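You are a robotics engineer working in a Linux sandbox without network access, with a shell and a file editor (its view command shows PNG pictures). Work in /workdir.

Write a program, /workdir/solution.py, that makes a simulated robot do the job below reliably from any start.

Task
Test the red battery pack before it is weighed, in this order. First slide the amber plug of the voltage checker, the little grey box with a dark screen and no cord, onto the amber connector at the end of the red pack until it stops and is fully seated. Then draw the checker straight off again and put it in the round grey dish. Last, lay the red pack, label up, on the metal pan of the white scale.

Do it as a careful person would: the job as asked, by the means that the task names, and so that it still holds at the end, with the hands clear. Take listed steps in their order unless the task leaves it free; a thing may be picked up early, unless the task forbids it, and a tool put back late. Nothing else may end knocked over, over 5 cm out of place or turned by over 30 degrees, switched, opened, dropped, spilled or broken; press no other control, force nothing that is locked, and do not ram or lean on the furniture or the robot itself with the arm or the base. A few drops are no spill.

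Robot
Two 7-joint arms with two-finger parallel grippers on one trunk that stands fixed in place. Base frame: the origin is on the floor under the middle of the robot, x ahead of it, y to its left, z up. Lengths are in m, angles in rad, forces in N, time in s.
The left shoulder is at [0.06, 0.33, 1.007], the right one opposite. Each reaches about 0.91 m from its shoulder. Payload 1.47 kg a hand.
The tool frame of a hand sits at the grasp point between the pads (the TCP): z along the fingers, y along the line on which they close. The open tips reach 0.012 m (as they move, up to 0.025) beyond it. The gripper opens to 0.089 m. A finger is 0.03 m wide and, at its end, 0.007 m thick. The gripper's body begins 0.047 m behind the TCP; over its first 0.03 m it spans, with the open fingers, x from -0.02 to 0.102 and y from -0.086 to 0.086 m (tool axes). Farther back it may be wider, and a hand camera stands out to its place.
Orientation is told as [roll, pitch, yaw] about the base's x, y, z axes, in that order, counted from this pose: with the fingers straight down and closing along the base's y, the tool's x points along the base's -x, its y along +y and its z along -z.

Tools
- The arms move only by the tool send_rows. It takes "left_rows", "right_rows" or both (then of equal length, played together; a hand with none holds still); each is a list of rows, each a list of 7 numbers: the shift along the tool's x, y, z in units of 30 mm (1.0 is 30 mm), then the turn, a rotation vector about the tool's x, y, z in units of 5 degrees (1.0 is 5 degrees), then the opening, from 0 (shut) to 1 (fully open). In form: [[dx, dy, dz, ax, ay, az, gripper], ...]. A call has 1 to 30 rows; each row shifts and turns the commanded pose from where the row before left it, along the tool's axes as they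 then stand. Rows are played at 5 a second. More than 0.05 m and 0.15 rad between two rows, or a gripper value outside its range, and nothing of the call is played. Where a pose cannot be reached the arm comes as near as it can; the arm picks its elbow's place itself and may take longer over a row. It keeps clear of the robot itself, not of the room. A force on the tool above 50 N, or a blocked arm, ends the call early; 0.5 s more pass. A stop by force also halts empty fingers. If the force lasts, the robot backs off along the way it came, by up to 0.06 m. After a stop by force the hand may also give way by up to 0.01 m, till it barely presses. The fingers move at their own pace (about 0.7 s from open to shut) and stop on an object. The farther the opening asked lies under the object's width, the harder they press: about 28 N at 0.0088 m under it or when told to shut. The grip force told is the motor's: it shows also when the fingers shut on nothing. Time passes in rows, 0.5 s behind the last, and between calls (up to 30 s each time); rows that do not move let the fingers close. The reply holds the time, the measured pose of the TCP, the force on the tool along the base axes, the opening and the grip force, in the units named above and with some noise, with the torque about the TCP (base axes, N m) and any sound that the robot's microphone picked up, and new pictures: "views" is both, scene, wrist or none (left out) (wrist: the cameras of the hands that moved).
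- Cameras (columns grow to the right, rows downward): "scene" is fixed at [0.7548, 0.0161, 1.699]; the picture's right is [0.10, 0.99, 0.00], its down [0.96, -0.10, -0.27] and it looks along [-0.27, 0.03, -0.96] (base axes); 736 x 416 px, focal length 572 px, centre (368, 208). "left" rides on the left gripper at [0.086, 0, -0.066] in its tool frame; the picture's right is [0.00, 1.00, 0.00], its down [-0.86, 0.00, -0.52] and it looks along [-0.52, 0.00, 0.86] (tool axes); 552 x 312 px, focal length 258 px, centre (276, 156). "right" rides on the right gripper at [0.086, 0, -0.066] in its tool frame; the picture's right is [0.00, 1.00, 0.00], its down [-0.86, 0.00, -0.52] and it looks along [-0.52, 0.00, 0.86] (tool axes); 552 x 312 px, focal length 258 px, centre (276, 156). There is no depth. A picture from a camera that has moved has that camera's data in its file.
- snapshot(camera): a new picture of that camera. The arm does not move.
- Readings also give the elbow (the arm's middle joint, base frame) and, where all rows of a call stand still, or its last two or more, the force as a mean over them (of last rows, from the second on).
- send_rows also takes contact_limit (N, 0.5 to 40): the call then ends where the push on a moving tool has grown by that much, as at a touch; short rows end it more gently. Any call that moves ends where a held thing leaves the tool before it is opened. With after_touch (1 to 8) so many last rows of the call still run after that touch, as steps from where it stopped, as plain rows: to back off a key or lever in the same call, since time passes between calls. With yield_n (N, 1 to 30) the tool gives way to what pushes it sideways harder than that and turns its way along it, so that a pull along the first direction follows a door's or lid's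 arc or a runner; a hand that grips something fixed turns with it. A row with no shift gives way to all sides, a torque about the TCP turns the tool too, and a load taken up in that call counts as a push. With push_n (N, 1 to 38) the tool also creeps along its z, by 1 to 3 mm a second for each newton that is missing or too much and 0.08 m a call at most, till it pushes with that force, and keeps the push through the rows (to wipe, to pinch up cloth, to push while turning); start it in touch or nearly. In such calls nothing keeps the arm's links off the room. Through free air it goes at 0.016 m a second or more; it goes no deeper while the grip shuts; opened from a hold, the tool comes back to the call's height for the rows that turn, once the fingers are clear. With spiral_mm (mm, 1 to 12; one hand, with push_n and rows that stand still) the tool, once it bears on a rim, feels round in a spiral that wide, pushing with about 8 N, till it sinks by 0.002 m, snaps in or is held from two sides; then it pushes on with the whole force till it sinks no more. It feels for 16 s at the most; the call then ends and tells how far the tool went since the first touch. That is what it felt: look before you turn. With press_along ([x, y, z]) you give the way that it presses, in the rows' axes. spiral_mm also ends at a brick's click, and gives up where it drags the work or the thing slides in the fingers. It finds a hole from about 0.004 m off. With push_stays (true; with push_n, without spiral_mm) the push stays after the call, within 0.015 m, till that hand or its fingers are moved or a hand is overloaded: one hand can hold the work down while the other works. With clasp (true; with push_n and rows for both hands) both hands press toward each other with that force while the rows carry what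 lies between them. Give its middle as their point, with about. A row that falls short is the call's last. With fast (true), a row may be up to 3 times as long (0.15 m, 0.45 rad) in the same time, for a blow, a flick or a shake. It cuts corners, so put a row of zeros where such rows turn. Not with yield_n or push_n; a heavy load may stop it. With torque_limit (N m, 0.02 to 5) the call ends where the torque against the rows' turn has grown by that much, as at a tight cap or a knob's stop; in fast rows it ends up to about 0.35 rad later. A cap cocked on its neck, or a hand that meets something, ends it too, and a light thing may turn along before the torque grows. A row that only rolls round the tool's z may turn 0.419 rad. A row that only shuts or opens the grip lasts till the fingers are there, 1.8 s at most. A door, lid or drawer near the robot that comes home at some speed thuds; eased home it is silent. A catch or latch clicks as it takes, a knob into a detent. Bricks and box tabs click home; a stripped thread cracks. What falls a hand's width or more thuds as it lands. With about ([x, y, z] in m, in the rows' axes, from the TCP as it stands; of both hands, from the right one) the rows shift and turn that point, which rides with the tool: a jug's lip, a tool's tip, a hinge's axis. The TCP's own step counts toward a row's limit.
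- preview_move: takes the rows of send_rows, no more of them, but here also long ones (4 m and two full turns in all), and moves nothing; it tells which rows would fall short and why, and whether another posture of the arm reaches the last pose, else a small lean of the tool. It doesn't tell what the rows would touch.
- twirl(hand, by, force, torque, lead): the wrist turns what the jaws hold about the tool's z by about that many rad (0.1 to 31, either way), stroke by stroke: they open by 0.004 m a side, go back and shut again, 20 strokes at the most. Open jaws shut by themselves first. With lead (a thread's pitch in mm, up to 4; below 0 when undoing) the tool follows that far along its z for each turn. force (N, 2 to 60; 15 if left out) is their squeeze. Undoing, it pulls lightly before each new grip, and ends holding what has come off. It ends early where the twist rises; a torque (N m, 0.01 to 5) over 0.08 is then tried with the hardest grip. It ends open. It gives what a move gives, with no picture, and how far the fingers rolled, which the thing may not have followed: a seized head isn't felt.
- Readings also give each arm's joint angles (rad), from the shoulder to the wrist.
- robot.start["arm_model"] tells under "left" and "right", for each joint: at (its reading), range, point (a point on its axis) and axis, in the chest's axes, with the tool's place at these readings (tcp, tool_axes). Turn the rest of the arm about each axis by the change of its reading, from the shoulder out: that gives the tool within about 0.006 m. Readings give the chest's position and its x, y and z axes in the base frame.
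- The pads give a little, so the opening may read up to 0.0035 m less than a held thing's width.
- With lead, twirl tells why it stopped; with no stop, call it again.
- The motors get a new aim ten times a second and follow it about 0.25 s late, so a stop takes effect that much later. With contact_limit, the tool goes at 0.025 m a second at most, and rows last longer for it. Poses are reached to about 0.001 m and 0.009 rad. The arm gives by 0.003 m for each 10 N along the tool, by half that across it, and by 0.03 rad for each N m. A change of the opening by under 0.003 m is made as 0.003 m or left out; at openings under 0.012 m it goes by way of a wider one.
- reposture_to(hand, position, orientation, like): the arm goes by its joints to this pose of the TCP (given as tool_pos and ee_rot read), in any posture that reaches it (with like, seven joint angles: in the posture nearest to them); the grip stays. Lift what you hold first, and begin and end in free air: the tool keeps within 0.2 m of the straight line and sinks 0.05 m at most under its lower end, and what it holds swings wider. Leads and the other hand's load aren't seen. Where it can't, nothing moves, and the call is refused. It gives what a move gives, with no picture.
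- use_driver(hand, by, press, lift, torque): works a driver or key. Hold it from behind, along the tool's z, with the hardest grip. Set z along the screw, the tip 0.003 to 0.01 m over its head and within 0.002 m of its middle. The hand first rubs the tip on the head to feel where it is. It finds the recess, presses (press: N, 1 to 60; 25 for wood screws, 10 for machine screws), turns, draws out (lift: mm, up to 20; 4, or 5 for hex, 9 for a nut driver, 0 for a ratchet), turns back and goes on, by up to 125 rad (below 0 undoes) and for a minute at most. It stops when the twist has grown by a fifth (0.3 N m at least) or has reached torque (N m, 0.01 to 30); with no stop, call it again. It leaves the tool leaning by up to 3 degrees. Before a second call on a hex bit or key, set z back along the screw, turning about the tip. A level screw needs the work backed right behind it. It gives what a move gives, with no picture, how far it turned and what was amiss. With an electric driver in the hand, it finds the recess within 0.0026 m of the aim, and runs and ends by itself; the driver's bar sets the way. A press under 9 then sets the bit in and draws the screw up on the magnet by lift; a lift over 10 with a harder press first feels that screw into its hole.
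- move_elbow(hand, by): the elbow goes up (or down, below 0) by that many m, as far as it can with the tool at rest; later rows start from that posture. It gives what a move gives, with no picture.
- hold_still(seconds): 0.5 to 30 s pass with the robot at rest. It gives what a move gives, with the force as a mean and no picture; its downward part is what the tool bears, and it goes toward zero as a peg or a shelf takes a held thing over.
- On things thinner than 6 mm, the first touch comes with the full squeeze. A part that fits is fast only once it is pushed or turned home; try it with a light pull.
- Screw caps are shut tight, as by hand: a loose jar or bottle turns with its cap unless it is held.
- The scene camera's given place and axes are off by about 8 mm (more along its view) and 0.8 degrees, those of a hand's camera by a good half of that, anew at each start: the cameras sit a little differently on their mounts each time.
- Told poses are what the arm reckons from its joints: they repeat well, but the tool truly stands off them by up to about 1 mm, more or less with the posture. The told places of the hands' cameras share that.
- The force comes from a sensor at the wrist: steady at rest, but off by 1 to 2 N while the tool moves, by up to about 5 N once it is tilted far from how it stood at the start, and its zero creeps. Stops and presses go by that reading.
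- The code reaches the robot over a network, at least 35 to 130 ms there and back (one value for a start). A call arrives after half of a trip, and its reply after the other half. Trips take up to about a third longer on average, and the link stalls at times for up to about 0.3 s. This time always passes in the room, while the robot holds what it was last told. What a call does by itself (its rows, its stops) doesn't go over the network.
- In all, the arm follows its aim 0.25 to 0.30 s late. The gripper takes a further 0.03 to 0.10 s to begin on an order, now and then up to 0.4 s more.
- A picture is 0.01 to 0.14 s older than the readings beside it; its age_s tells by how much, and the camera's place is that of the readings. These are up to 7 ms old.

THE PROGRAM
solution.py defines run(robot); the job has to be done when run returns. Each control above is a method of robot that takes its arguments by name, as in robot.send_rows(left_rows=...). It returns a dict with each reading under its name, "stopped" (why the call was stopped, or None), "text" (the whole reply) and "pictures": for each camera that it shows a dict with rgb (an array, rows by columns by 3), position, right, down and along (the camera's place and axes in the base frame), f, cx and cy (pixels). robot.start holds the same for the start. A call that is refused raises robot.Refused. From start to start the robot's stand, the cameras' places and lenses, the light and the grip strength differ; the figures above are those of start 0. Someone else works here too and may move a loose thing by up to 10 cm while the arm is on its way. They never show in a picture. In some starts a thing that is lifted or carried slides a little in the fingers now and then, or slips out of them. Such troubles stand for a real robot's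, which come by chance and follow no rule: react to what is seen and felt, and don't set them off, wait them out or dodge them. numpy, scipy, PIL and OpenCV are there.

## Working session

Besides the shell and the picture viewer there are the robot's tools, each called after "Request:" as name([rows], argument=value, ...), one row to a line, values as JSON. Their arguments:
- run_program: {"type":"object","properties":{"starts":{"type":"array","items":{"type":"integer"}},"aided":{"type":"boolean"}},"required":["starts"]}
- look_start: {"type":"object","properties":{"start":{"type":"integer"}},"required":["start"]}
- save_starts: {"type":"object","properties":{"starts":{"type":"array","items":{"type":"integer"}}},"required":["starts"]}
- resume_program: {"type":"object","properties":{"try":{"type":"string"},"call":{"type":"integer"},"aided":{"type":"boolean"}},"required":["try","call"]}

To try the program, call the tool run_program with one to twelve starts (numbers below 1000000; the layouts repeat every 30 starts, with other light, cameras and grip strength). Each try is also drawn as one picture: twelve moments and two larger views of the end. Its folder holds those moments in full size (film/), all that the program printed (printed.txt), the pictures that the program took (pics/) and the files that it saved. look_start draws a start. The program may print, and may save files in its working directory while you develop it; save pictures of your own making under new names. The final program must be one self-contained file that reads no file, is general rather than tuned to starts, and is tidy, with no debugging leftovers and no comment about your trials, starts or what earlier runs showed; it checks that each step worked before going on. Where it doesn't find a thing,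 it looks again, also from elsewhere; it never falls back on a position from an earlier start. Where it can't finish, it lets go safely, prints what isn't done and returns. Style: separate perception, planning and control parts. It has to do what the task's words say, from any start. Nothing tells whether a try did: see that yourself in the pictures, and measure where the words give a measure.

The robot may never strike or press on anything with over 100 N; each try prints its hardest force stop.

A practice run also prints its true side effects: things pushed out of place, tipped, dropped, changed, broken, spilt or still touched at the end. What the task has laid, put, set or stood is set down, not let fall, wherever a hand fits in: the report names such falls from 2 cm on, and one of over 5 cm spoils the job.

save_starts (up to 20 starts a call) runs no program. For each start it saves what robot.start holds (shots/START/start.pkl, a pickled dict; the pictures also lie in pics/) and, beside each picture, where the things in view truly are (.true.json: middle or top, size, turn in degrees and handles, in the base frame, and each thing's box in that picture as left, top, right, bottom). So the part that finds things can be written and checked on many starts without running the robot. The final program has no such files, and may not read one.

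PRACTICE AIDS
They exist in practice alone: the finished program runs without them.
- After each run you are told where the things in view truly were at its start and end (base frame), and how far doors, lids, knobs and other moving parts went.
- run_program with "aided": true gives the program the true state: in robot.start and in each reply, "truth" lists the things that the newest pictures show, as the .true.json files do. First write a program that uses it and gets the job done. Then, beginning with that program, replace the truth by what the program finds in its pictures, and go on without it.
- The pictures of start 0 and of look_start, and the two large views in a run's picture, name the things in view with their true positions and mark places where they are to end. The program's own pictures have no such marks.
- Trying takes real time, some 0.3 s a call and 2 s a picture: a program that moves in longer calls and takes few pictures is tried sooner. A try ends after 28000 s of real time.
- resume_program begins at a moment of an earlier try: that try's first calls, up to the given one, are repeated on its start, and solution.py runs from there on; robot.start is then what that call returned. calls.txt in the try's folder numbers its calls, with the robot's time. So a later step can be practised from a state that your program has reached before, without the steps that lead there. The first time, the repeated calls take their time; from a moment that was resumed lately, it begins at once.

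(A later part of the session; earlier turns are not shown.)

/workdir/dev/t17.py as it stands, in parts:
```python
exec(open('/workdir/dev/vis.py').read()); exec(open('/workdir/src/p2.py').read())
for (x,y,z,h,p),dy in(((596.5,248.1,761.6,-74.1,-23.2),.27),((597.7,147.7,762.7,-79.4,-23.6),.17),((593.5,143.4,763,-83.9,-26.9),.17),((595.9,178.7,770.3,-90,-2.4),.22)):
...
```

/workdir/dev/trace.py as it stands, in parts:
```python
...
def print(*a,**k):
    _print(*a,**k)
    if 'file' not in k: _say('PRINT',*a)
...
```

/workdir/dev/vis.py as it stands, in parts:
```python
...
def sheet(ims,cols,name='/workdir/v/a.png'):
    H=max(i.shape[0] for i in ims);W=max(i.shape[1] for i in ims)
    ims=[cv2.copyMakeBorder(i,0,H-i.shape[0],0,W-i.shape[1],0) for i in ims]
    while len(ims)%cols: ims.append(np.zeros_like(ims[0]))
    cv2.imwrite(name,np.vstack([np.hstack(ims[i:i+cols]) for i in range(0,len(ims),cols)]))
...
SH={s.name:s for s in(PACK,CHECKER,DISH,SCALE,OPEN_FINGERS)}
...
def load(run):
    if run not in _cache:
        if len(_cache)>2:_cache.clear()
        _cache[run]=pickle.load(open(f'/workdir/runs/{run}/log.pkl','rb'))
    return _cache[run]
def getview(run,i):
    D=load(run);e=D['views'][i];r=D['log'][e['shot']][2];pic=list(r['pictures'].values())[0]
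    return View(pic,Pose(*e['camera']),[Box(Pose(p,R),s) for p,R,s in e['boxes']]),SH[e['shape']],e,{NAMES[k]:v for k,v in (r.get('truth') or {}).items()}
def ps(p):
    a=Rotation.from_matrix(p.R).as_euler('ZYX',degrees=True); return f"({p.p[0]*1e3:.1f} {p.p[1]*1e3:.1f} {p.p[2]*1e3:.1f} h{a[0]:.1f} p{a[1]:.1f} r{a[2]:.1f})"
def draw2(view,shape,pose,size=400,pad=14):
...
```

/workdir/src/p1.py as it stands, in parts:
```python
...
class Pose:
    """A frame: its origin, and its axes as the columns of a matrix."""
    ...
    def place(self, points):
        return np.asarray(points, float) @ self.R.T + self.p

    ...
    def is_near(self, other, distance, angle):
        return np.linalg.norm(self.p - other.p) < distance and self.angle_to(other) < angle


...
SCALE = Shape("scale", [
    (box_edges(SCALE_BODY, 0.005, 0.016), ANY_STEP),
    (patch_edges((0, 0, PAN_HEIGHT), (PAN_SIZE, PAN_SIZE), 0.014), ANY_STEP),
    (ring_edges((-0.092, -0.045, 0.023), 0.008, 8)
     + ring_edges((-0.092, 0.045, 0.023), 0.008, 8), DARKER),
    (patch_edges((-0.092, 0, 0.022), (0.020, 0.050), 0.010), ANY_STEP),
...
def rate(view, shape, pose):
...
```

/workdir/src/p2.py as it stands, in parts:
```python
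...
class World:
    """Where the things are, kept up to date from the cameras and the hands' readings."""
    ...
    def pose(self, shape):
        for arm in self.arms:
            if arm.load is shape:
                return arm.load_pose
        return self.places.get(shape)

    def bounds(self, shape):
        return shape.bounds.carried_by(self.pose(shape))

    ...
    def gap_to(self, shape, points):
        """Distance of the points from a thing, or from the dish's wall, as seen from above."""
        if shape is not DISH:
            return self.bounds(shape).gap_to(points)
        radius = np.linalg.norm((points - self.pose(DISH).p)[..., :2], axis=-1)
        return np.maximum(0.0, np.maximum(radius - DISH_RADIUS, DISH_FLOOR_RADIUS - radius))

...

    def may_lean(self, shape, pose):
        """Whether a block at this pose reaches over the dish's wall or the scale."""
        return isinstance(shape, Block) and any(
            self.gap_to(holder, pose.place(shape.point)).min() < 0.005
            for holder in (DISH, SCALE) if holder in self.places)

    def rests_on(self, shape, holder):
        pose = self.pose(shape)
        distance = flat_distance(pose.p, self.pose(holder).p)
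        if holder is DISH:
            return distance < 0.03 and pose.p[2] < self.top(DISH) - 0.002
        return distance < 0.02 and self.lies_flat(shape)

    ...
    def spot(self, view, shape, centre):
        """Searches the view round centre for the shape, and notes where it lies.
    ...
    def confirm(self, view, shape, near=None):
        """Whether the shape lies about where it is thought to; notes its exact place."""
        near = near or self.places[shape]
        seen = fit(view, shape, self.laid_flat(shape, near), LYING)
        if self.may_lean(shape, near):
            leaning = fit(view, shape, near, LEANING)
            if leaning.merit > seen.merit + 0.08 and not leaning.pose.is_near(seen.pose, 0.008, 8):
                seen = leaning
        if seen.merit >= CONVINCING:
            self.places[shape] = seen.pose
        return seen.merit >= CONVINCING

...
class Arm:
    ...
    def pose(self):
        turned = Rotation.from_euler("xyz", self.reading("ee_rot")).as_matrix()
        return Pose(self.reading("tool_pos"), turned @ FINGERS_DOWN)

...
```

```bash
cd /workdir && python - <<'E'
s=open('src/p2.py').read()
a=s.index("    def may_lean"); b=s.index("    def rests_on")
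s=s[:a]+'''    def may_lean(self, shape, pose):
        """Whether a block at this pose is close enough to another thing to be propped up by it."""
        return isinstance(shape, Block) and any(
            self.gap_to(other, pose.place(shape.point)).min() < 0.015
            for other in self.places if other is not shape)

'''+s[b:]
s=s.replace("leaning.pose.is_near(seen.pose, 0.008, 8)","leaning.pose.is_near(seen.pose, 0.006, 6)")
open('src/p2.py','w').write(s)
E
cat > dev/t18.py <<'E'
exec(open('/workdir/dev/vis.py').read()); exec(open('/workdir/src/p2.py').read())
run=sys.argv[1]; D=load(run); ims=[]
w=World.__new__(World); w.arms=(); w.places={}
for i,e in enumerate(D['views']):
    if e['tag']=='confirm True' and e['shape'] in('dish','scale'): w.places[SH[e['shape']]]=Pose(*e['pose']); w.bench=e['pose'][0][2]
    if str(i) in sys.argv[2:]:
        v,sh,e,T=getview(run,i); r=w.spot(v,sh,np.array(T[sh]['centre']))
        if r:
            p=w.places[sh]; print(i,round(rate(v,sh,p).merit,2),ps(p),np.round((p.place(sh.bounds.pose.p)-T[sh]['centre'])*1e3,1),T[sh]['tilt']-90, 'gap',w.gap_to(SCALE,p.place(sh.point)).min()); ims.append(draw2(v,sh,p,pad=40))
        else: print(i,'not found')
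sheet(ims[:4],4)
E
python dev/t18.py 024_start1 24 27 29 30 33
```

```text
24 0.84 (652.9 -208.3 757.3 h98.9 p16.7 r0.4) [-1.3  0.9 -3.3] 18 gap 0.00614961499457739
27 0.84 (653.5 -207.2 759.2 h99.0 p17.5 r-0.2) [-0.9  2.1 -1.4] 18 gap 0.007348792253717568
29 0.85 (653.0 -208.6 756.5 h99.0 p16.3 r0.5) [-1.2  0.5 -4. ] 18 gap 0.005686062006636128
30 0.84 (653.5 -207.1 759.0 h98.9 p17.5 r-0.2) [-0.8  2.2 -1.7] 18 gap 0.007481878052409796
33 0.84 (653.4 -207.4 759.7 h99.0 p17.5 r-0.5) [-1.   1.9 -1. ] 18 gap 0.007150381021314101
```

View /workdir/v/a.png

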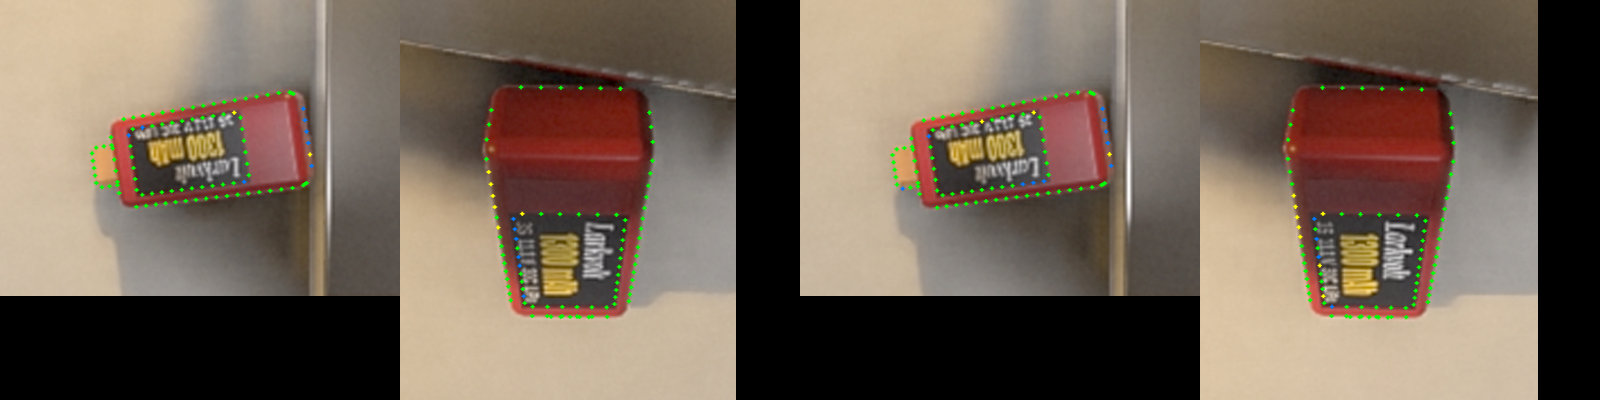

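```bash
cd /workdir && ls dev src runs | head -120 && cat dev/inject_catch.py && cat dev/build.sh
```

```text
dev:
build.sh
cal.py
calls.py
digest.py
fing.py
geo.py
hooks.py
inject.py
inject_catch.py
inject_drop.py
inject_far.py
inject_near.py
inject_plug.py
inject_reach.py
inject_slip.py
k1.py
lib.py
lib2.py
mont.py
mounts.pkl
mounts2.pkl
mover.py
orth.py
raw.py
show.py
slides.py
summ.py
t1.py
t10.py
t11.py
t12.py
t13.py
t14.py
t15.py
t16.pkl
t16.py
t17.py
t18.py
t2.py
t3.py
t4.py
t5.py
t6.py
t7.py
t8.py
t9.py
tl.py
trace.py
vis.py

runs:
003_start0
004_start0
005_start3
006_start3
007_start3
008_start3
009_start3
010_start3
011_start0
011_start1
011_start2
011_start4
011_start5
011_start6
011_start7
011_start8
012_start1
013_start0
013_start2
013_start4
013_start5
013_start6
013_start7
014_start0
014_start10
014_start11
014_start27
014_start4
014_start6
014_start7
014_start9
015_start101
015_start102
015_start103
016_start101
016_start12
016_start13
016_start14
016_start15
016_start16
016_start17
016_start18
016_start19
016_start20
017_start0
017_start1
017_start2
017_start3
017_start4
017_start5
018_start21
018_start22
018_start23
018_start24
018_start25
018_start26
019_start0
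019_start1
019_start2
019_start3
019_start4
019_start5
020_start6
020_start7
020_start8
020_start9
021_start10
021_start11
import random as _rnd
def _run(robot):
    job=Job(robot); job.survey(); w=job.world; arm=job.right
    job.shift(PACK,test_place(w))
    ml=Arm.move_load; st={'n':0}
    def ml2(a,goal,stride=0.02):
        c=w.pose(SCALE).p; at=_rnd.uniform(0.064,0.088)
        if st['n']<1 and a.load is PACK and flat_distance(goal.p,c)<at<flat_distance(a.load_pose.p,c):
            st['n']+=1; d=unit((goal.p-a.load_pose.p)*(1,1,0)); p=c-d*at; p[2]=goal.p[2]
            ml(a,Pose(p,goal.R)); print('INJECT catch at',round(at*1e3))
            a.opening=0.040; rows=[a.row()]*2; a.opening=0.0; rows+=[a.row()]*3
            job.link.send({a:rows}); goal=Pose(p+d*0.033,goal.R)
        ml(a,goal,stride)
    Arm.move_load=ml2
    try: _print(job.attempt(job.weigh_pack))
    finally: Arm.move_load=ml
cd /workdir
if [ "$1" = final ]; then cat src/p1.py src/p2.py > solution.py; else cat src/p1.py src/p2.py dev/trace.py > solution.py; fi
python -m py_compile solution.py && wc -l solution.py
```

```bash
cd /workdir && cat src/p1.py
```

```text
"""Tests the red pack with the voltage checker, stows the checker and lays the pack on the scale.

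Lengths are in m, forces in N, and headings, yaws and tilts in degrees.
"""
import itertools
from dataclasses import dataclass

import cv2
import numpy as np
from scipy.spatial.transform import Rotation

# =============================================================================
# Geometry
# =============================================================================

UP = np.array([0.0, 0.0, 1.0])
FINGERS_DOWN = np.diag([-1.0, 1.0, -1.0])


def unit(v):
    return v / np.maximum(np.linalg.norm(v, axis=-1, keepdims=True), 1e-12)


def flat_distance(a, b):
    return np.linalg.norm(a[:2] - b[:2])


def turn(axis, degrees):
    return Rotation.from_euler(axis, degrees, degrees=True).as_matrix()


def wrap(degrees):
    return (degrees + 180.0) % 360.0 - 180.0


@dataclass
class Pose:
    """A frame: its origin, and its axes as the columns of a matrix."""
    p: np.ndarray
    R: np.ndarray

    @staticmethod
    def level(x, y, z, heading):
        return Pose(np.array([x, y, z], float), turn("z", heading))

    @property
    def heading(self):
        return np.degrees(np.arctan2(self.R[1, 0], self.R[0, 0]))

    def __matmul__(self, other):
        return Pose(self.place(other.p), self.R @ other.R)

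    def inverse(self):
        return Pose(-self.R.T @ self.p, self.R.T)

    def place(self, points):
        return np.asarray(points, float) @ self.R.T + self.p

    def shifted(self, by):
        return Pose(self.p + np.asarray(by, float), self.R)

    def nudged(self, step):
        """Shifted by step[:3] and turned by step[3:], both in its own axes."""
        return self @ Pose(step[:3], Rotation.from_rotvec(step[3:]).as_matrix())

    def angle_to(self, other):
        return np.degrees(Rotation.from_matrix(self.R.T @ other.R).magnitude())

    def is_near(self, other, distance, angle):
        return np.linalg.norm(self.p - other.p) < distance and self.angle_to(other) < angle


def offset(x=0.0, y=0.0, z=0.0):
    return Pose.level(x, y, z, 0.0)


@dataclass
class Box:
    pose: Pose
    size: tuple

    def carried_by(self, frame):
        return Box(frame @ self.pose, self.size)

    def hides(self, points, eye, shrink=0.0):
        local, half = self.pose.inverse(), np.array(self.size) / 2 - shrink
        points = local.place(points)
        ray = local.place(eye) - points + 1e-9
        low, high = (-half - points) / ray, (half - points) / ray
        enter, leave = np.minimum(low, high).max(-1), np.maximum(low, high).min(-1)
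        return (enter < leave) & (leave > 0) & (enter < 1)

    def gap_to(self, points):
        """Distance of the points from the box as seen from above."""
        local = self.pose.inverse().place(points)[..., :2]
        return np.linalg.norm(np.maximum(np.abs(local) - np.array(self.size[:2]) / 2, 0), axis=-1)


def tool_axes(yaw, tilt, roll=0.0):
    """At yaw 0 the hand's camera is on the robot's side; tilt leans the hand toward its camera."""
    return turn("ZYX", [yaw, -tilt, roll]) @ FINGERS_DOWN


def tool_angles(axes):
    """Yaw, tilt and roll; the yaw runs from 0 to 360, as the wrist cannot pass yaw 0."""
    yaw, pitch, roll = Rotation.from_matrix(axes @ FINGERS_DOWN).as_euler("ZYX", degrees=True)
    return np.array([yaw % 360, -pitch, roll])


def finger_reach(opening):
    """How far the fingertips stand out beyond the TCP."""
    return np.interp(opening, (0.0, 0.027, 0.036, 0.045, 0.053, 0.071, 0.089),
                     (0.025, 0.0255, 0.0249, 0.0239, 0.0226, 0.0185, 0.0128))


def finger_points(opening):
    """Points over the ends and the backs of both fingers, in the tool frame."""
    profile = ((0.0, 0.0), (0.0075, 0.0), (0.0085, 0.015), (0.012, 0.025), (0.038, 0.035))
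    return np.array([(x, side * (opening / 2 + out), finger_reach(opening) - back)
                     for x in np.linspace(-0.015, 0.015, 7)
                     for side in (-1, 1) for out, back in profile])


def hand_boxes(opening):
    """Fingers, their links and the gripper's body in the tool frame, a little oversize."""
    tip, boxes = finger_reach(opening), [Box(offset(0, 0, -0.13), (0.06, 0.17, 0.165))]
    for side in (-1, 1):
        boxes += [Box(offset(0, side * (opening / 2 + 0.004), tip - 0.02), (0.033, 0.012, 0.041)),
                  Box(offset(0, side * (opening / 2 + 0.018), tip - 0.055), (0.036, 0.04, 0.04))]
    return boxes


# =============================================================================
# Perception: edge models of the things
# =============================================================================

# How log(R, G, B) steps from outside an outline to inside it; 1 is a clear edge.
REDDER = (2.0, -2.0, 0.0)
LESS_RED = (-2.0, 2.0, 0.0)
DARKER = (-1.0, -1.2, -1.0)
DARKER_AND_REDDER = (3.0, -3.8, -0.2)
A_SHADE_DARKER = (-2.5, -2.5, -2.5)
A_SHADE_LIGHTER = (2.5, 2.5, 2.5)
MORE_AMBER = (5.0, -3.5, -1.5)
ANY_STEP = (0.0, 0.0, 0.0)
ANY_STEP_GAIN = 4.0


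def straight_edge(start, end, outward, count, faces=(UP, -UP), radius=0.0):
    """Samples of an edge that shows wherever just one of its two faces does."""
    start, end = np.array(start, float), np.array(end, float)
    return [(start + (end - start) * (i + 0.5) / count, unit(end - start),
             np.array(outward, float), *faces, radius) for i in range(count)]


def box_edges(box, radius, spacing):
    half, eye, samples = np.array(box.size) / 2 - radius, np.eye(3), []
    for along, a, b in itertools.product(range(3), (-1, 1), (-1, 1)):
        first, second = a * eye[(along + 1) % 3], b * eye[(along + 2) % 3]
        middle, arm = box.pose.p + half * (first + second), half * eye[along]
        count = max(1, round(2 * half[along] / spacing))
        samples += straight_edge(middle - arm, middle + arm, first + second, count,
                                 (first, second), radius)
    return samples


def patch_edges(centre, size, spacing):
    half, samples = np.array([*size, 0.0]) / 2, []
    for along, side in itertools.product(range(2), (-1, 1)):
        outward, arm = side * np.eye(3)[1 - along], half * np.eye(3)[along]
        middle = centre + half * outward
        samples += straight_edge(middle - arm, middle + arm, outward,
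                                 max(2, round(size[along] / spacing)))
    return samples


def ring_edges(centre, radius, count, wall=0.0):
    """Samples of a level circle, at the foot of a wall of this slope if one is given."""
    spokes = [turn("z", 360 * i / count)[:, 0] for i in range(count)]
    return [(centre + radius * s, np.cross(UP, s), s, UP - wall * s, -UP, 0.0) for s in spokes]


def open_finger_edges():
    samples = []
    for side in (-1, 1):
        for start, end, outward, count in (
                ((-0.011, 0.0445, 0.0111), (0.011, 0.0445, 0.0111), (0, 0, 1), 8),
                ((-0.0145, 0.0445, -0.012), (-0.0145, 0.0445, 0.008), (-1, 0, 0), 8),
                ((0.0152, 0.047, 0.0108), (0.0152, 0.0505, 0.0108), (0, 0, 1), 4),
                ((0.0152, 0.052, -0.003), (0.0152, 0.052, 0.008), (0, 1, 0), 6),
                ((0.0152, 0.053, -0.019), (0.0152, 0.053, -0.009), (0, 1, 0), 6)):
            samples += straight_edge(*(np.array([start, end, outward]) * (1, side, 1)), count)
    return samples


class Shape:
    """The outlines of a thing in its own frame: x ahead, z up from its foot."""

    def __init__(self, name, outlines, bounds=None, solids=(), grain=0.002, is_round=False):
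        self.name, self.bounds, self.solids = name, bounds, solids
        self.grain, self.is_round = grain, is_round
        samples = [(*s, step, part) for part, (edges, step) in enumerate(outlines) for s in edges]
        (self.point, self.tangent, self.outward, self.face_a, self.face_b, self.radius,
         self.step, self.part) = (np.array(column) for column in zip(*samples))

    def outline(self, eye):
        """Index, place and outward direction of the edge samples seen from eye."""
        ray = eye - self.point
        shown = ((ray * self.face_a).sum(1) > 0) != ((ray * self.face_b).sum(1) > 0)
        across = unit(np.cross(self.tangent, ray))
        across *= np.sign((across * self.outward).sum(1))[:, None]
        points = self.point + self.radius[:, None] * across
        for solid in self.solids:
            shown &= ~solid.hides(points, eye, shrink=0.0012)
        return np.flatnonzero(shown), points[shown], across[shown]


class Block(Shape):
    """A rounded box with a dark patch on top and an amber connector at its +x end."""

    def __init__(self, name, size, radius, nose, patch_x, patch_size, steps):
        self.length, self.width, self.height = size
        self.nose = self.length / 2 + nose
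        self.patch = Box(offset(patch_x, 0, self.height), (*patch_size, 0.0))
        body = Box(offset(z=self.height / 2), size)
        connector = Box(offset(self.nose - nose / 2, 0, self.height / 2), (nose, 0.0157, 0.008))
        edges = (box_edges(body, radius, 0.004), patch_edges(self.patch.pose.p, patch_size, 0.004),
                 box_edges(connector, 0.0005, 0.003))
        bounds = Box(offset(nose / 2, 0, self.height / 2), np.add(size, (nose, 0, 0)))
        super().__init__(name, zip(edges, steps), bounds, (body, connector))

    def leaning(self, pitch):
        """The block's pose with one end propped up and the other at height 0."""
        return Pose(abs(np.sin(np.radians(pitch))) * self.nose * UP, turn("y", pitch))


PACK = Block("red pack", (0.072, 0.0337, 0.021), 0.004, 0.011, 0.0056, (0.0432, 0.0246),
             (REDDER, LESS_RED, ANY_STEP))
CHECKER = Block("checker", (0.0485, 0.032, 0.013), 0.003, 0.010, -0.002, (0.0124, 0.0266),
                (DARKER, DARKER_AND_REDDER, MORE_AMBER))

DISH_RADIUS, DISH_HEIGHT = 0.046, 0.020
DISH_FLOOR_RADIUS, DISH_FLOOR = 0.0347, 0.002
DISH = Shape("dish", [
    (ring_edges((0, 0, DISH_HEIGHT), DISH_RADIUS, 20), A_SHADE_LIGHTER),
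    (ring_edges((0, 0, DISH_HEIGHT), DISH_RADIUS - 0.0022, 40), A_SHADE_DARKER),
    (ring_edges((0, 0, DISH_FLOOR), DISH_FLOOR_RADIUS, 40, wall=2.0), ANY_STEP),
], Box(offset(z=DISH_HEIGHT / 2), (2 * DISH_RADIUS, 2 * DISH_RADIUS, DISH_HEIGHT)), is_round=True)

# The scale's frame lies under the middle of its pan; its keys are toward -x.
PAN_SIZE, PAN_HEIGHT = 0.124, 0.030
PAN = Box(offset(z=PAN_HEIGHT - 0.002), (PAN_SIZE, PAN_SIZE, 0.004))
SCALE_BODY = Box(offset(-0.024, 0, 0.011), (0.180, 0.130, 0.022))
SCALE = Shape("scale", [
    (box_edges(SCALE_BODY, 0.005, 0.016), ANY_STEP),
    (patch_edges((0, 0, PAN_HEIGHT), (PAN_SIZE, PAN_SIZE), 0.014), ANY_STEP),
    (ring_edges((-0.092, -0.045, 0.023), 0.008, 8)
     + ring_edges((-0.092, 0.045, 0.023), 0.008, 8), DARKER),
    (patch_edges((-0.092, 0, 0.022), (0.020, 0.050), 0.010), ANY_STEP),
], Box(offset(-0.024, 0, PAN_HEIGHT / 2), (0.180, 0.130, PAN_HEIGHT)), (SCALE_BODY, PAN), 0.003)

OPEN_FINGERS = Shape("fingers", [(open_finger_edges(), DARKER)])


# =============================================================================
# Perception: finding the models in pictures
# =============================================================================

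def told_camera(picture):
    axes = np.array([picture[k] for k in ("right", "down", "along")], float).T
    return Pose(np.array(picture["position"], float), Rotation.from_matrix(axes).as_matrix())


class View:
    """A picture, its camera (axes: right, down, along) and the boxes that stand in its way."""

    def __init__(self, picture, camera, obstacles=()):
        self.camera, self.obstacles = camera, obstacles
        self.focal = picture["f"]
        self.centre = np.array([picture["cx"], picture["cy"]]) - 0.5
        self.rgb = np.asarray(picture["rgb"], np.float32)
        self.colour = cv2.GaussianBlur(self.rgb, (0, 0), 0.7) + 12.0

    def project(self, points):
        local = self.camera.inverse().place(points)
        return self.centre + self.focal * local[..., :2] / np.maximum(local[..., 2:], 1e-4)

    def sees(self, points):
        pixels = self.project(points)
        seen = ((pixels > 2) & (pixels < np.array(self.rgb.shape[1::-1]) - 3)).all(-1)
        for box in self.obstacles:
            seen[seen] = ~box.hides(points[seen], self.camera.p)
        return seen

    def colour_at(self, pixels):
        maps = np.clip(pixels, -9, 9999).astype(np.float32)
        return cv2.remap(self.colour, maps, None, cv2.INTER_LINEAR,
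                         borderMode=cv2.BORDER_REPLICATE)


def edge_strength(change, step):
    """How well a change of log colour (last axis) answers the expected step."""
    step = np.asarray(step)
    return np.where(step.any(-1), (change * step).sum(-1),
                    ANY_STEP_GAIN * np.linalg.norm(change, axis=-1))


def match_edges(view, shape, pose, reach):
    """For each visible edge sample, the best picture edge within reach (m) across it.

    Returns the samples' indices, offsets (px), strengths, and the offsets'
    derivatives by a nudge of the pose.
    """
    index, points, across = shape.outline(pose.inverse().place(view.camera.p))
    seen = view.sees(pose.place(points))
    index, points, across = index[seen], points[seen], across[seen]
    if len(index) < 8:
        return None
    pixels, tiny = view.project(pose.place(points)), 1e-4
    by_axis = np.stack([view.project(pose.place(points + tiny * axis)) - pixels
                        for axis in np.eye(3)], 1) / tiny
    tangent = unit(np.einsum("nij,ni->nj", by_axis, shape.tangent[index]))
    normal = tangent[:, ::-1] * (1, -1)
    slope = np.einsum("nij,nj->ni", by_axis, normal)
    sense = np.sign((slope * across).sum(1))[:, None]
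    normal, slope = normal * sense, slope * sense

    window = max(1.5, reach * np.median(np.linalg.norm(slope, axis=1)))
    count = int(np.ceil(2 * window)) + 5
    offsets = np.arange(-count, count + 1) / 2
    line = pixels[:, None] + offsets[:, None] * normal[:, None]
    profile = sum(view.colour_at(line + s * tangent[:, None]) for s in (-1, 0, 1)) / 3
    inside, outside, offsets = profile[:, :-4], profile[:, 4:], offsets[2:-2]
    strength = edge_strength(np.log(inside / outside), shape.step[index][:, None])
    peak = (strength[:, 3:-3] >= strength[:, 2:-4]) & (strength[:, 3:-3] >= strength[:, 4:-2])
    liked = np.tanh(strength / 2) * np.exp(-0.25 * (offsets / window) ** 2)
    best = np.where(peak, liked[:, 3:-3], -1).argmax(1) + 3
    rows = np.arange(len(index))
    found = np.clip(strength[rows, best] * peak[rows, best - 3], 0, 1)

    # Log colours tell what an edge is; plain ones tell without bias where it lies.
    change = inside - outside
    steep = np.einsum("nkc,nc->nk", change, change[rows, best])
    best += steep[rows[:, None], best[:, None] + np.arange(-2, 3)].argmax(1) - 2
    before, at, after = (steep[rows, best + k] for k in (-1, 0, 1))
    fine = np.clip((after - before) / np.maximum(2 * at - before - after, 1e-6), -1, 1) / 4
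    return index, offsets[best] + fine, found, np.hstack([slope, np.cross(points, slope)])


@dataclass
class Sighting:
    pose: Pose
    score: float      # share of the visible outline that the picture confirms
    shown: float      # share of the outline that is in view

    @property
    def merit(self):
        return self.score * min(1.0, 0.5 + self.shown)


def fit(view, shape, pose, spread, reach=0.005):
    """Draws a pose onto the picture's edges; spread bounds its six nudges (m, rad)."""
    spread, total = np.array(spread), np.zeros(6)
    for share in (1.0, 0.6, 0.35, 0.2, 0.2):
        matches = match_edges(view, shape, pose, reach * share)
        if matches is None:
            return Sighting(pose, 0.0, 0.0)
        _, shift, strength, slope = matches
        step = np.zeros(6)
        for blur in (8.0, 4.0, 2.0, 1.0, 1.0):
            miss = (shift - slope @ step) / (blur * max(share, 0.5))
            weight = 4 * strength / (1 + miss ** 2)
            step = np.linalg.solve((slope.T * weight) @ slope + np.diag(spread ** -2),
                                   slope.T @ (weight * shift) - total / spread ** 2)
        pose, total = pose.nudged(step), total + step
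    return rate(view, shape, pose)


def rate(view, shape, pose):
    matches = match_edges(view, shape, pose, 0.0008)
    if matches is None:
        return Sighting(pose, 0.0, 0.0)
    index, shift, strength, slope = matches
    slack = np.maximum(1.0, 0.0007 * np.linalg.norm(slope[:, :3], axis=1))
    support = strength * np.exp(-0.5 * (shift / slack) ** 4)
    parts = [shape.part[index] == part for part in np.unique(shape.part[index])]
    score = np.average([support[p].mean() for p in parts], weights=[p.sum() ** 0.5 for p in parts])
    whole = len(shape.outline(pose.inverse().place(view.camera.p))[0])
    return Sighting(pose, score, len(index) / whole)


def candidates(view, shape, rest, area, count=5):
    """Likely poses within area (x0, x1, y0, y1) of a shape that lies as rest does.

    The picture is rectified onto the plane of the shape's top, and the outline
    as seen from above is slid and turned over it.
    """
    index, points, across = shape.outline(rest.inverse().place(rest.p + 100 * UP))
    points, across = rest.place(points), across @ rest.R.T
    grain, top = shape.grain, np.percentile(points[:, 2], 75)
    pad = int(np.linalg.norm(points[:, :2], axis=1).max() / grain) + 2
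    xs, ys = (np.arange(lo - pad * grain, hi + pad * grain, grain)
              for lo, hi in (area[:2], area[2:]))
    plane = np.stack(np.broadcast_arrays(xs[:, None], ys[None, :], top), -1)
    colour = sum(view.colour_at(view.project(plane + np.r_[corner, 0] * grain / 4))
                 for corner in itertools.product((-1, 1), repeat=2)) / 4
    seen = view.sees(plane)
    d_x, d_y = np.gradient(-2 * np.log(colour), axis=(0, 1))
    answers = {}

    def answer(step, sector):
        if (step, sector) not in answers:
            c, s = np.cos(sector * np.pi / 8), np.sin(sector * np.pi / 8)
            match = (edge_strength(c * d_x + s * d_y, np.float32(step))
                     - 0.7 * np.abs(edge_strength(c * d_y - s * d_x, np.float32(step))))
            match = cv2.dilate(np.clip(match * seen, 0, 1).astype(np.float32), np.ones((3, 3)))
            answers[step, sector] = (100 * np.where(seen, match, 0.3)).astype(np.uint16)
        return answers[step, sector]

    rows, columns = len(xs) - 2 * pad, len(ys) - 2 * pad
    headings = [0] if shape.is_round else range(0, 360, 6)
    scores = np.zeros((len(headings), rows, columns), np.uint16)
    for score, heading in zip(scores, headings):
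        cells = np.rint(points @ turn("z", heading).T / grain).astype(int) + pad
        bearings = np.arctan2(across[:, 1], across[:, 0]) + np.radians(heading)
        sectors = np.rint(bearings / (np.pi / 8)).astype(int) % 16
        for (i, j, _), sector, step in zip(cells, sectors, shape.step[index]):
            score += answer(tuple(step), sector)[i:i + rows, j:j + columns]

    best, poses = cv2.blur(scores.max(0).astype(np.float32), (3, 3)), []
    for _ in range(count):
        i, j = np.unravel_index(best.argmax(), best.shape)
        if best[i, j] < 35 * len(index):
            break
        heading = headings[scores[:, i, j].argmax()]
        poses += [Pose.level(xs[i + pad], ys[j + pad], 0, heading + flip) @ rest
                  for flip in ((0,) if shape.is_round else (0, 180))]
        best[max(0, i - 4):i + 5, max(0, j - 4):j + 5] = 0
    return poses


# Spreads of the nudges x, y, z, roll, pitch, yaw that a fit may make.
LYING = (0.02, 0.02, 1e-5, 1e-5, 1e-5, 0.3)
ANY_HEIGHT = (0.02, 0.02, 0.02, 1e-5, 1e-5, 0.3)
LEANING = (0.02, 0.02, 0.02, 0.01, 0.3, 0.3)
IN_FINGERS = (0.0002, 0.0005, 0.002, 1e-5, 0.01, 0.005)
SHIFTED = (0.003, 0.003, 1e-5, 1e-5, 1e-5, 0.003)


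def best_of(sightings):
    return max(sightings, key=lambda s: s.merit, default=Sighting(None, 0.0, 0.0))


def search(view, shape, rest, area, spread):
    return best_of(fit(view, shape, pose, spread) for pose in candidates(view, shape, rest, area))


def camera_mount(picture, told):
    """Where a hand's camera sits in the tool frame, judged by the open fingers in its picture."""
    view, spread = View(picture, told), (0.01, 0.01, 0.01, 0.004, 0.004, 0.004)
    guesses = itertools.product((-0.004, 0, 0.004), (-0.004, 0, 0.004), (-0.008, 0, 0.008))
    best = best_of(fit(view, OPEN_FINGERS, offset(*told.R @ guess), spread) for guess in guesses)
    best = fit(view, OPEN_FINGERS, best.pose, spread, reach=0.002)
    return Sighting(best.pose.inverse() @ told, best.score, best.shown)


def sag_in_fingers(view, block, gripped):
    """How far the block has sunk from the pose in which it was gripped; None if it hangs askew."""
    seen = best_of(fit(view, block, gripped @ offset(z=-sunk), IN_FINGERS, reach=0.002)
                   for sunk in np.arange(0, 0.019, 0.002))
    return -(gripped.inverse() @ seen.pose).p[2] if seen.merit > 0.4 else None


def screen_glow(view, checker):
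    """Share of the checker's screen that glows red."""
    grid = np.mgrid[-0.5:0.5:16j, -0.5:0.5:40j, 0:0:1j].reshape(3, -1).T * CHECKER.patch.size
    pixels = view.project((checker @ CHECKER.patch.pose).place(grid))
    red, green, _ = view.colour_at(pixels[None]).T
    return np.mean((red > 110) & (red > 1.5 * green))
```

```bash
cd /workdir && sed -n 1,430p src/p2.py
```

```text
# =============================================================================
# Perception: what is known of the bench
# =============================================================================

THINGS = (PACK, CHECKER, DISH, SCALE)
USUAL_BENCH_HEIGHT = 0.75
WORK_AREA = (0.40, 0.95, -0.55, 0.55)
CONVINCING = 0.5


def area_round(point, reach):
    return point[0] - reach, point[0] + reach, point[1] - reach, point[1] + reach


class World:
    """Where the things are, kept up to date from the cameras and the hands' readings."""

    def __init__(self, robot, arms):
        self.robot, self.arms = robot, arms
        self.bench = USUAL_BENCH_HEIGHT
        self.places = {}        # where each thing last lay
        self.mounts = {}        # each hand's camera in its tool frame
        self.first_seen = {}    # each hand's load in its tool frame, as it looked when gripped
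        self.told_mounts = {
            arm: arm.pose.inverse() @ told_camera(robot.start["pictures"][arm.side])
            for arm in arms}

    def pose(self, shape):
        for arm in self.arms:
            if arm.load is shape:
                return arm.load_pose
        return self.places.get(shape)

    def bounds(self, shape):
        return shape.bounds.carried_by(self.pose(shape))

    def support(self, point):
        """Height of what a loose thing at this point lies on."""
        if SCALE in self.places and PAN.carried_by(self.places[SCALE]).gap_to(point) == 0:
            return self.bench + PAN_HEIGHT
        if DISH in self.places and flat_distance(point, self.places[DISH].p) < DISH_RADIUS / 2:
            return self.bench + DISH_FLOOR
        return self.bench

    def laid_flat(self, shape, pose):
        height = self.support(pose.p) if isinstance(shape, Block) else self.bench
        return Pose.level(*pose.p[:2], height, pose.heading)

    def lies_flat(self, shape):
        pose = self.pose(shape)
        return pose.is_near(self.laid_flat(shape, pose), 0.004, 4)

    def gap_to(self, shape, points):
        """Distance of the points from a thing, or from the dish's wall, as seen from above."""
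        if shape is not DISH:
            return self.bounds(shape).gap_to(points)
        radius = np.linalg.norm((points - self.pose(DISH).p)[..., :2], axis=-1)
        return np.maximum(0.0, np.maximum(radius - DISH_RADIUS, DISH_FLOOR_RADIUS - radius))

    def top(self, shape):
        return self.pose(shape).p[2] + shape.bounds.size[2]

    def may_lean(self, shape, pose):
        """Whether a block at this pose is close enough to another thing to be propped up by it."""
        return isinstance(shape, Block) and any(
            self.gap_to(other, pose.place(shape.point)).min() < 0.015
            for other in self.places if other is not shape)

    def rests_on(self, shape, holder):
        pose = self.pose(shape)
        distance = flat_distance(pose.p, self.pose(holder).p)
        if holder is DISH:
            return distance < 0.03 and pose.p[2] < self.top(DISH) - 0.002
        return distance < 0.02 and self.lies_flat(shape)

    def plug_touches(self):
        """Whether the checker's plug is on, or right at, the pack's connector."""
        tip = (self.pose(PACK).inverse() @ self.pose(CHECKER)).place((CHECKER.nose, 0, 0))
        return -0.011 < tip[0] - PACK.nose < 0.003 and abs(tip[1]) < 0.006

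    def snapshot(self, camera):
        return self.robot.snapshot(camera=camera)["pictures"][camera]

    def obstacles(self, shape):
        boxes = []
        for arm in self.arms:
            boxes += [box.carried_by(arm.pose) for box in hand_boxes(arm.width)]
            if arm.load not in (None, shape):
                boxes += [box.carried_by(arm.load_pose) for box in arm.load.solids]
        return boxes

    def view(self, arm, shape, picture=None):
        """What the arm's camera shows, for finding the shape in it."""
        picture = picture or self.snapshot(arm.side)
        return View(picture, arm.pose @ self.mounts[arm], self.obstacles(shape))

    def calibrate(self, arm, picture):
        """Sets the camera's mount once, from a picture that shows the open fingers well."""
        if arm not in self.mounts:
            mount = camera_mount(picture, self.told_mounts[arm])
            if mount.merit > 0.75:
                self.mounts[arm] = mount.pose
        return arm in self.mounts

    def glimpse(self, shapes):
        """Rough places from the scene camera, of those shapes that it shows."""
        picture, rough = self.snapshot("scene"), {}
        view = View(picture, told_camera(picture), self.obstacles(None))
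        for shape in shapes:
            seen = search(view, shape, offset(z=self.bench), WORK_AREA, LYING)
            if seen.merit > 0.9 * CONVINCING:
                rough[shape] = seen.pose.p
        return rough

    def spot(self, view, shape, centre):
        """Searches the view round centre for the shape, and notes where it lies.

        The first full view of the dish and of the scale also tells the bench's height.
        """
        area, bench = area_round(centre, 0.15), offset(z=self.bench)
        rests = [(bench, ANY_HEIGHT)]
        if isinstance(shape, Block):
            rests += [(bench @ offset(z=PAN_HEIGHT), ANY_HEIGHT),
                      (bench @ shape.leaning(-25), LEANING), (bench @ shape.leaning(25), LEANING)]
        seen = best_of(search(view, shape, rest, area, spread) for rest, spread in rests)
        if seen.merit < CONVINCING:
            return False
        if shape not in self.places and not isinstance(shape, Block) and seen.shown > 0.7:
            self.bench = np.mean([seen.pose.p[2]] + [
                self.places[other].p[2] for other in (DISH, SCALE) if other in self.places])
        return self.confirm(view, shape, seen.pose)

    def confirm(self, view, shape, near=None):
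        """Whether the shape lies about where it is thought to; notes its exact place."""
        near = near or self.places[shape]
        seen = fit(view, shape, self.laid_flat(shape, near), LYING)
        if self.may_lean(shape, near):
            leaning = fit(view, shape, near, LEANING)
            if leaning.merit > seen.merit + 0.08 and not leaning.pose.is_near(seen.pose, 0.006, 6):
                seen = leaning
        if seen.merit >= CONVINCING:
            self.places[shape] = seen.pose
        return seen.merit >= CONVINCING

    def find_again(self, view, shape):
        return self.confirm(view, shape) or self.spot(view, shape, self.places[shape].p)

    def note_below(self, arm):
        """Takes the spot right below a load as the place where it lies."""
        self.places[arm.load] = self.laid_flat(arm.load, arm.load_pose)

    def note_grasp(self, arm):
        """Keeps how a load looks that has just been gripped, to tell later slides by."""
        seen = fit(self.view(arm, arm.load), arm.load, arm.load_pose, IN_FINGERS, reach=0.002)
        self.first_seen[arm] = arm.pose.inverse() @ seen.pose

    def follow_load(self, arm, picture=None):
        """Looks how far the load has slid down in the fingers; tells whether it is still secure."""
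        view = self.view(arm, arm.load, picture)
        sag = sag_in_fingers(view, arm.load, arm.pose @ self.first_seen[arm])
        if sag is not None and sag > arm.sag + 0.0015:
            arm.sag = sag
        return sag is not None and sag < 0.6 * arm.load.height


# =============================================================================
# Planning
# =============================================================================

HOVER = 0.04             # of the fingertips over a grasp
TIP_CLEARANCE = 0.002    # of the shut fingertips over the support
FINGER_PLAY = 0.007      # between each finger and the block as they come down
LOAD_CLEARANCE = 0.011   # of a carried thing over what lies along its way
LONGEST_LEG = 0.035      # of a carry, between two looks at the load
TEST_GRIP = (0, 12.0)    # from behind, the hands leaning apart while pack and checker meet
TEST_GAP = 0.03          # between plug and connector as the two are taken up
HANDY_SPOT = np.array([0.61, -0.05])    # within easy reach of both hands


def camera_lookout(point, bench):
    """A tool pose from which the hand's camera looks straight down on the point."""
    return Pose(np.array([point[0] - 0.04, point[1], bench + 0.14]), tool_axes(180, -31))


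def lookout_points(side):
    sign = 1 if side == "left" else -1
    return [np.array([x, sign * y]) for y in (0.3, 0.1, -0.1) for x in (0.58, 0.74)]


def carrying_grips(pose):
    """Grips, as (turn from the block's heading, tilt), the most upright first."""
    turns = sorted((0, 180), key=lambda t: abs(wrap(pose.heading + t - 180)))
    return [(t, tilt) for tilt in (0, -8, 8, -16, 16, -24, -32, -40)
            for t in turns if abs(wrap(pose.heading + t - 180)) < 125]


def grasp_pose(world, shape, grip):
    """The tool pose that takes a block across its width, with the fingertips near its foot."""
    pose, axes = world.pose(shape), tool_axes(*grip)
    clearance = TIP_CLEARANCE if world.lies_flat(shape) else 2.5 * TIP_CLEARANCE
    tip = np.array([0.003 if shape is CHECKER else 0.0, 0.0, clearance + 0.0135 * abs(axes[2, 0])])
    return pose @ Pose(tip - finger_reach(shape.width) * axes[:, 2], axes)


def squared_by_fingers(seen):
    """A block's pose in the tool frame once the fingers have centred it and turned it square."""
    ahead, across = unit(seen.R[:, 0] * (1, 0, 1)), unit(seen.R[:, 1] * (0, 1, 0))
    return Pose(seen.p * (1, 0, 1), np.column_stack([ahead, across, np.cross(ahead, across)]))


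def finger_room(world, shape, grasp):
    """How far the open fingers keep off the other things as they come down round the block."""
    points = grasp.place(finger_points(shape.width + 2 * FINGER_PLAY))
    return min(world.gap_to(other, points[points[:, 2] < world.top(other)]).min(initial=1.0)
               for other in THINGS if other is not shape)


def way_out(world, shape, grasp):
    """A short shift of a block that makes room for the fingers, toward the middle if it may."""
    def gain(shift):
        room = min(0.012, finger_room(world, shape, grasp.shifted(shift)))
        return room - 0.1 * flat_distance(grasp.p + shift, HANDY_SPOT)
    return max((0.025 * turn("z", bearing)[:, 0] for bearing in range(0, 360, 15)), key=gain)


def facing(pack, gap):
    """The checker's pose with its plug in line with the pack's connector, gap away."""
    lift = (PACK.height - CHECKER.height) / 2
    return pack @ Pose.level(PACK.nose + gap + CHECKER.nose, 0, lift, 180)


def waiting_place(world, pack):
    """Where the checker lies on the bench before it is taken up for the test."""
    return world.laid_flat(CHECKER, facing(pack, TEST_GAP))


def test_place(world):
    """A place for the pack, connector to the left, with room for both hands and the checker."""
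    nearest = min(world.bounds(shape).pose.p[0] for shape in (DISH, SCALE))
    options = []
    for x, y in itertools.product(nearest + np.arange(0, 0.09, 0.01), np.arange(-0.3, 0.2, 0.01)):
        place = Pose.level(x, y, world.bench, 90)
        checker = facing(place, TEST_GAP)
        line = np.linspace(place.place((-0.02, 0, 0)), checker.place((-0.02, 0, 0)), 6)
        room = min(world.gap_to(DISH, line).min(), world.gap_to(SCALE, line).min(),
                   world.gap_to(PACK, checker.p))
        options.append((flat_distance(place.p, HANDY_SPOT) + 10 * max(0, 0.06 - room), place))
    return min(options, key=lambda option: option[0])[1]


def carry_height(world, shape, goal):
    """Height of the load's foot that just clears what lies along the way."""
    start = world.pose(shape)
    way, sweep = np.linspace(start.p, goal.p, 30), np.hypot(shape.nose, shape.width / 2) + 0.005
    tops = [world.top(other) for other in THINGS
            if other is not shape and world.gap_to(other, way).min() < sweep]
    return max([goal.p[2], *tops]) + LOAD_CLEARANCE


def centred_on(world, shape, holder):
    """The block's pose in the middle of the dish or the pan, heading as it does now."""
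    centre, heading = world.pose(holder).p, world.pose(shape).heading
    middle = Pose.level(*centre[:2], world.support(centre), heading)
    return middle @ offset(-0.0033 if shape is CHECKER else -0.0055)


# =============================================================================
# Control
# =============================================================================

FULL_OPENING = 0.089
PARKING_POSTURE = [0.0, 0.0, 0.0, 2.3, 0.0, 0.8, 0.5]


class Setback(Exception):
    """A step went wrong in a way that a fresh attempt may mend."""


class Link:
    """Sends rows to the robot and keeps its newest readings."""

    def __init__(self, robot):
        self.robot, self.readings = robot, robot.start

    def send(self, rows, **options):
        """Plays rows, given by arm. Tells whether the call ended at a touch."""
        self.readings = self.robot.send_rows(
            **{f"{arm.side}_rows": own for arm, own in rows.items()}, **options)
        for arm in rows:
            if arm.load and not arm.has_load():
                raise Setback(f"the {arm.load.name} slipped out of the fingers")
        stopped = self.readings["stopped"]
        if stopped and "contact_limit" not in options:
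            raise Setback(f"a move was stopped: {stopped}")
        return bool(stopped)


class Arm:
    def __init__(self, link, side):
        self.link, self.side = link, side
        self.opening = FULL_OPENING
        self.load = None     # the shape in the fingers
        self.grasp = None    # its pose in the tool frame as it was gripped
        self.sag = 0.0       # how far it has slid down since

    def reading(self, name):
        return np.array(self.link.readings[f"{self.side}_{name}"], float)

    @property
    def pose(self):
        turned = Rotation.from_euler("xyz", self.reading("ee_rot")).as_matrix()
        return Pose(self.reading("tool_pos"), turned @ FINGERS_DOWN)

    @property
    def load_pose(self):
        return self.pose @ self.grasp @ offset(z=-self.sag)

    @property
    def width(self):
        return float(self.reading("gripper_width"))

    @property
    def force(self):
        return self.reading("contact_force")

    def has_load(self):
        return self.load is not None and abs(self.width - self.load.width) < 0.004

    def row(self, step=offset()):
        turned = np.degrees(Rotation.from_matrix(step.R).as_rotvec())
        return np.r_[step.p / 0.03, turned / 5, self.opening / FULL_OPENING].tolist()

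    def rows_through(self, poses, stride, swing=7.0):
        """Rows from the present pose through the given ones, in straight lines."""
        rows, at = [], self.pose
        for goal in poses:
            first, last = (np.r_[pose.p, tool_angles(pose.R)] for pose in (at, goal))
            count = max(1, int(np.ceil(max(np.linalg.norm((last - first)[:3]) / stride,
                                           np.abs(last - first)[3:].sum() / swing))))
            for place in np.linspace(first, last, count + 1)[1:]:
                ahead = Pose(place[:3], tool_axes(*place[3:]))
                rows.append(self.row(at.inverse() @ ahead))
                at = ahead
        return rows

    def can_reach(self, poses):
        rows = self.rows_through(poses, stride=0.5, swing=60.0)
        reply = self.link.robot.preview_move(**{f"{self.side}_rows": rows})
        return "fall short" not in reply["text"]

    def move(self, goal, stride=0.03, **options):
        """Goes to the goal or, with a contact_limit, till a touch; tells whether it touched."""
        rows = self.rows_through([goal], stride) + [self.row()]
        for first in range(0, len(rows), 30):
            if self.link.send({self: rows[first:first + 30]}, **options):
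                return True
        if not self.pose.is_near(goal, 0.005, 2.5):
            raise Setback(f"the {self.side} hand fell short of its goal")
        return False

    def tool_pose_for(self, load_pose):
        return load_pose @ self.load_pose.inverse() @ self.pose

    def move_load(self, goal, stride=0.02):
        self.move(self.tool_pose_for(goal), stride)

    def rise(self, height):
        if height > 0.001:
            self.move(self.pose.shifted(height * UP), 0.015)

    def lower(self, depth):
        """Feels its way down by depth at the most; tells whether it touched."""
        return self.move(self.pose.shifted(-depth * UP), 0.002, contact_limit=3)

    def set_opening(self, opening):
        self.opening = opening
        self.link.send({self: [self.row()]})

    def withdraw(self):
        self.rise(HOVER)
        self.set_opening(FULL_OPENING)

    def park(self, bench):
        """Goes aside, out of the scene camera's view and the other hand's way."""
        self.rise(bench + 0.12 - self.pose.p[2])
        sign = 1 if self.side == "left" else -1
        turned = Rotation.from_matrix(tool_axes(180, -10) @ FINGERS_DOWN).as_euler("xyz")
        self.link.readings = self.link.robot.reposture_to(
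            hand=self.side, position=[0.5, sign * 0.36, bench + 0.22],
            orientation=turned.tolist(), like=PARKING_POSTURE)


class Squeeze:
    """Presses the two hands' loads together, or pulls them apart, along one line."""

    STEP = 0.0015

    def __init__(self, link, left, right):
        self.link, self.left, self.right = link, left, right
        self.axis = right.load_pose.R[:, 0]
        self.tare = left.force - right.force
        self.snapped = False

    @property
    def force(self):
        return (self.left.force - self.right.force - self.tare) @ self.axis / 2

    @property
    def span(self):
        return (self.left.pose.p - self.right.pose.p) @ self.axis

    def close_by(self, distance):
        self.link.send({arm: [arm.row(offset(*arm.pose.R.T @ self.axis * sign * distance))]
                        for arm, sign in ((self.left, -1), (self.right, 1))})
        self.snapped |= "snap" in str(self.link.readings.get("heard"))

    def press(self):
        """Presses till a little beyond the snap, or with a firm hand's force if none comes."""
        enough = 32.0
        for _ in range(40):
            self.close_by(self.STEP)
            if self.snapped:
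                enough = min(enough, max(20.0, self.force + 4.0))
            if self.force >= enough:
                return

    def pull(self):
        """Pulls till the loads part, and draws them clear; tells whether they did."""
```

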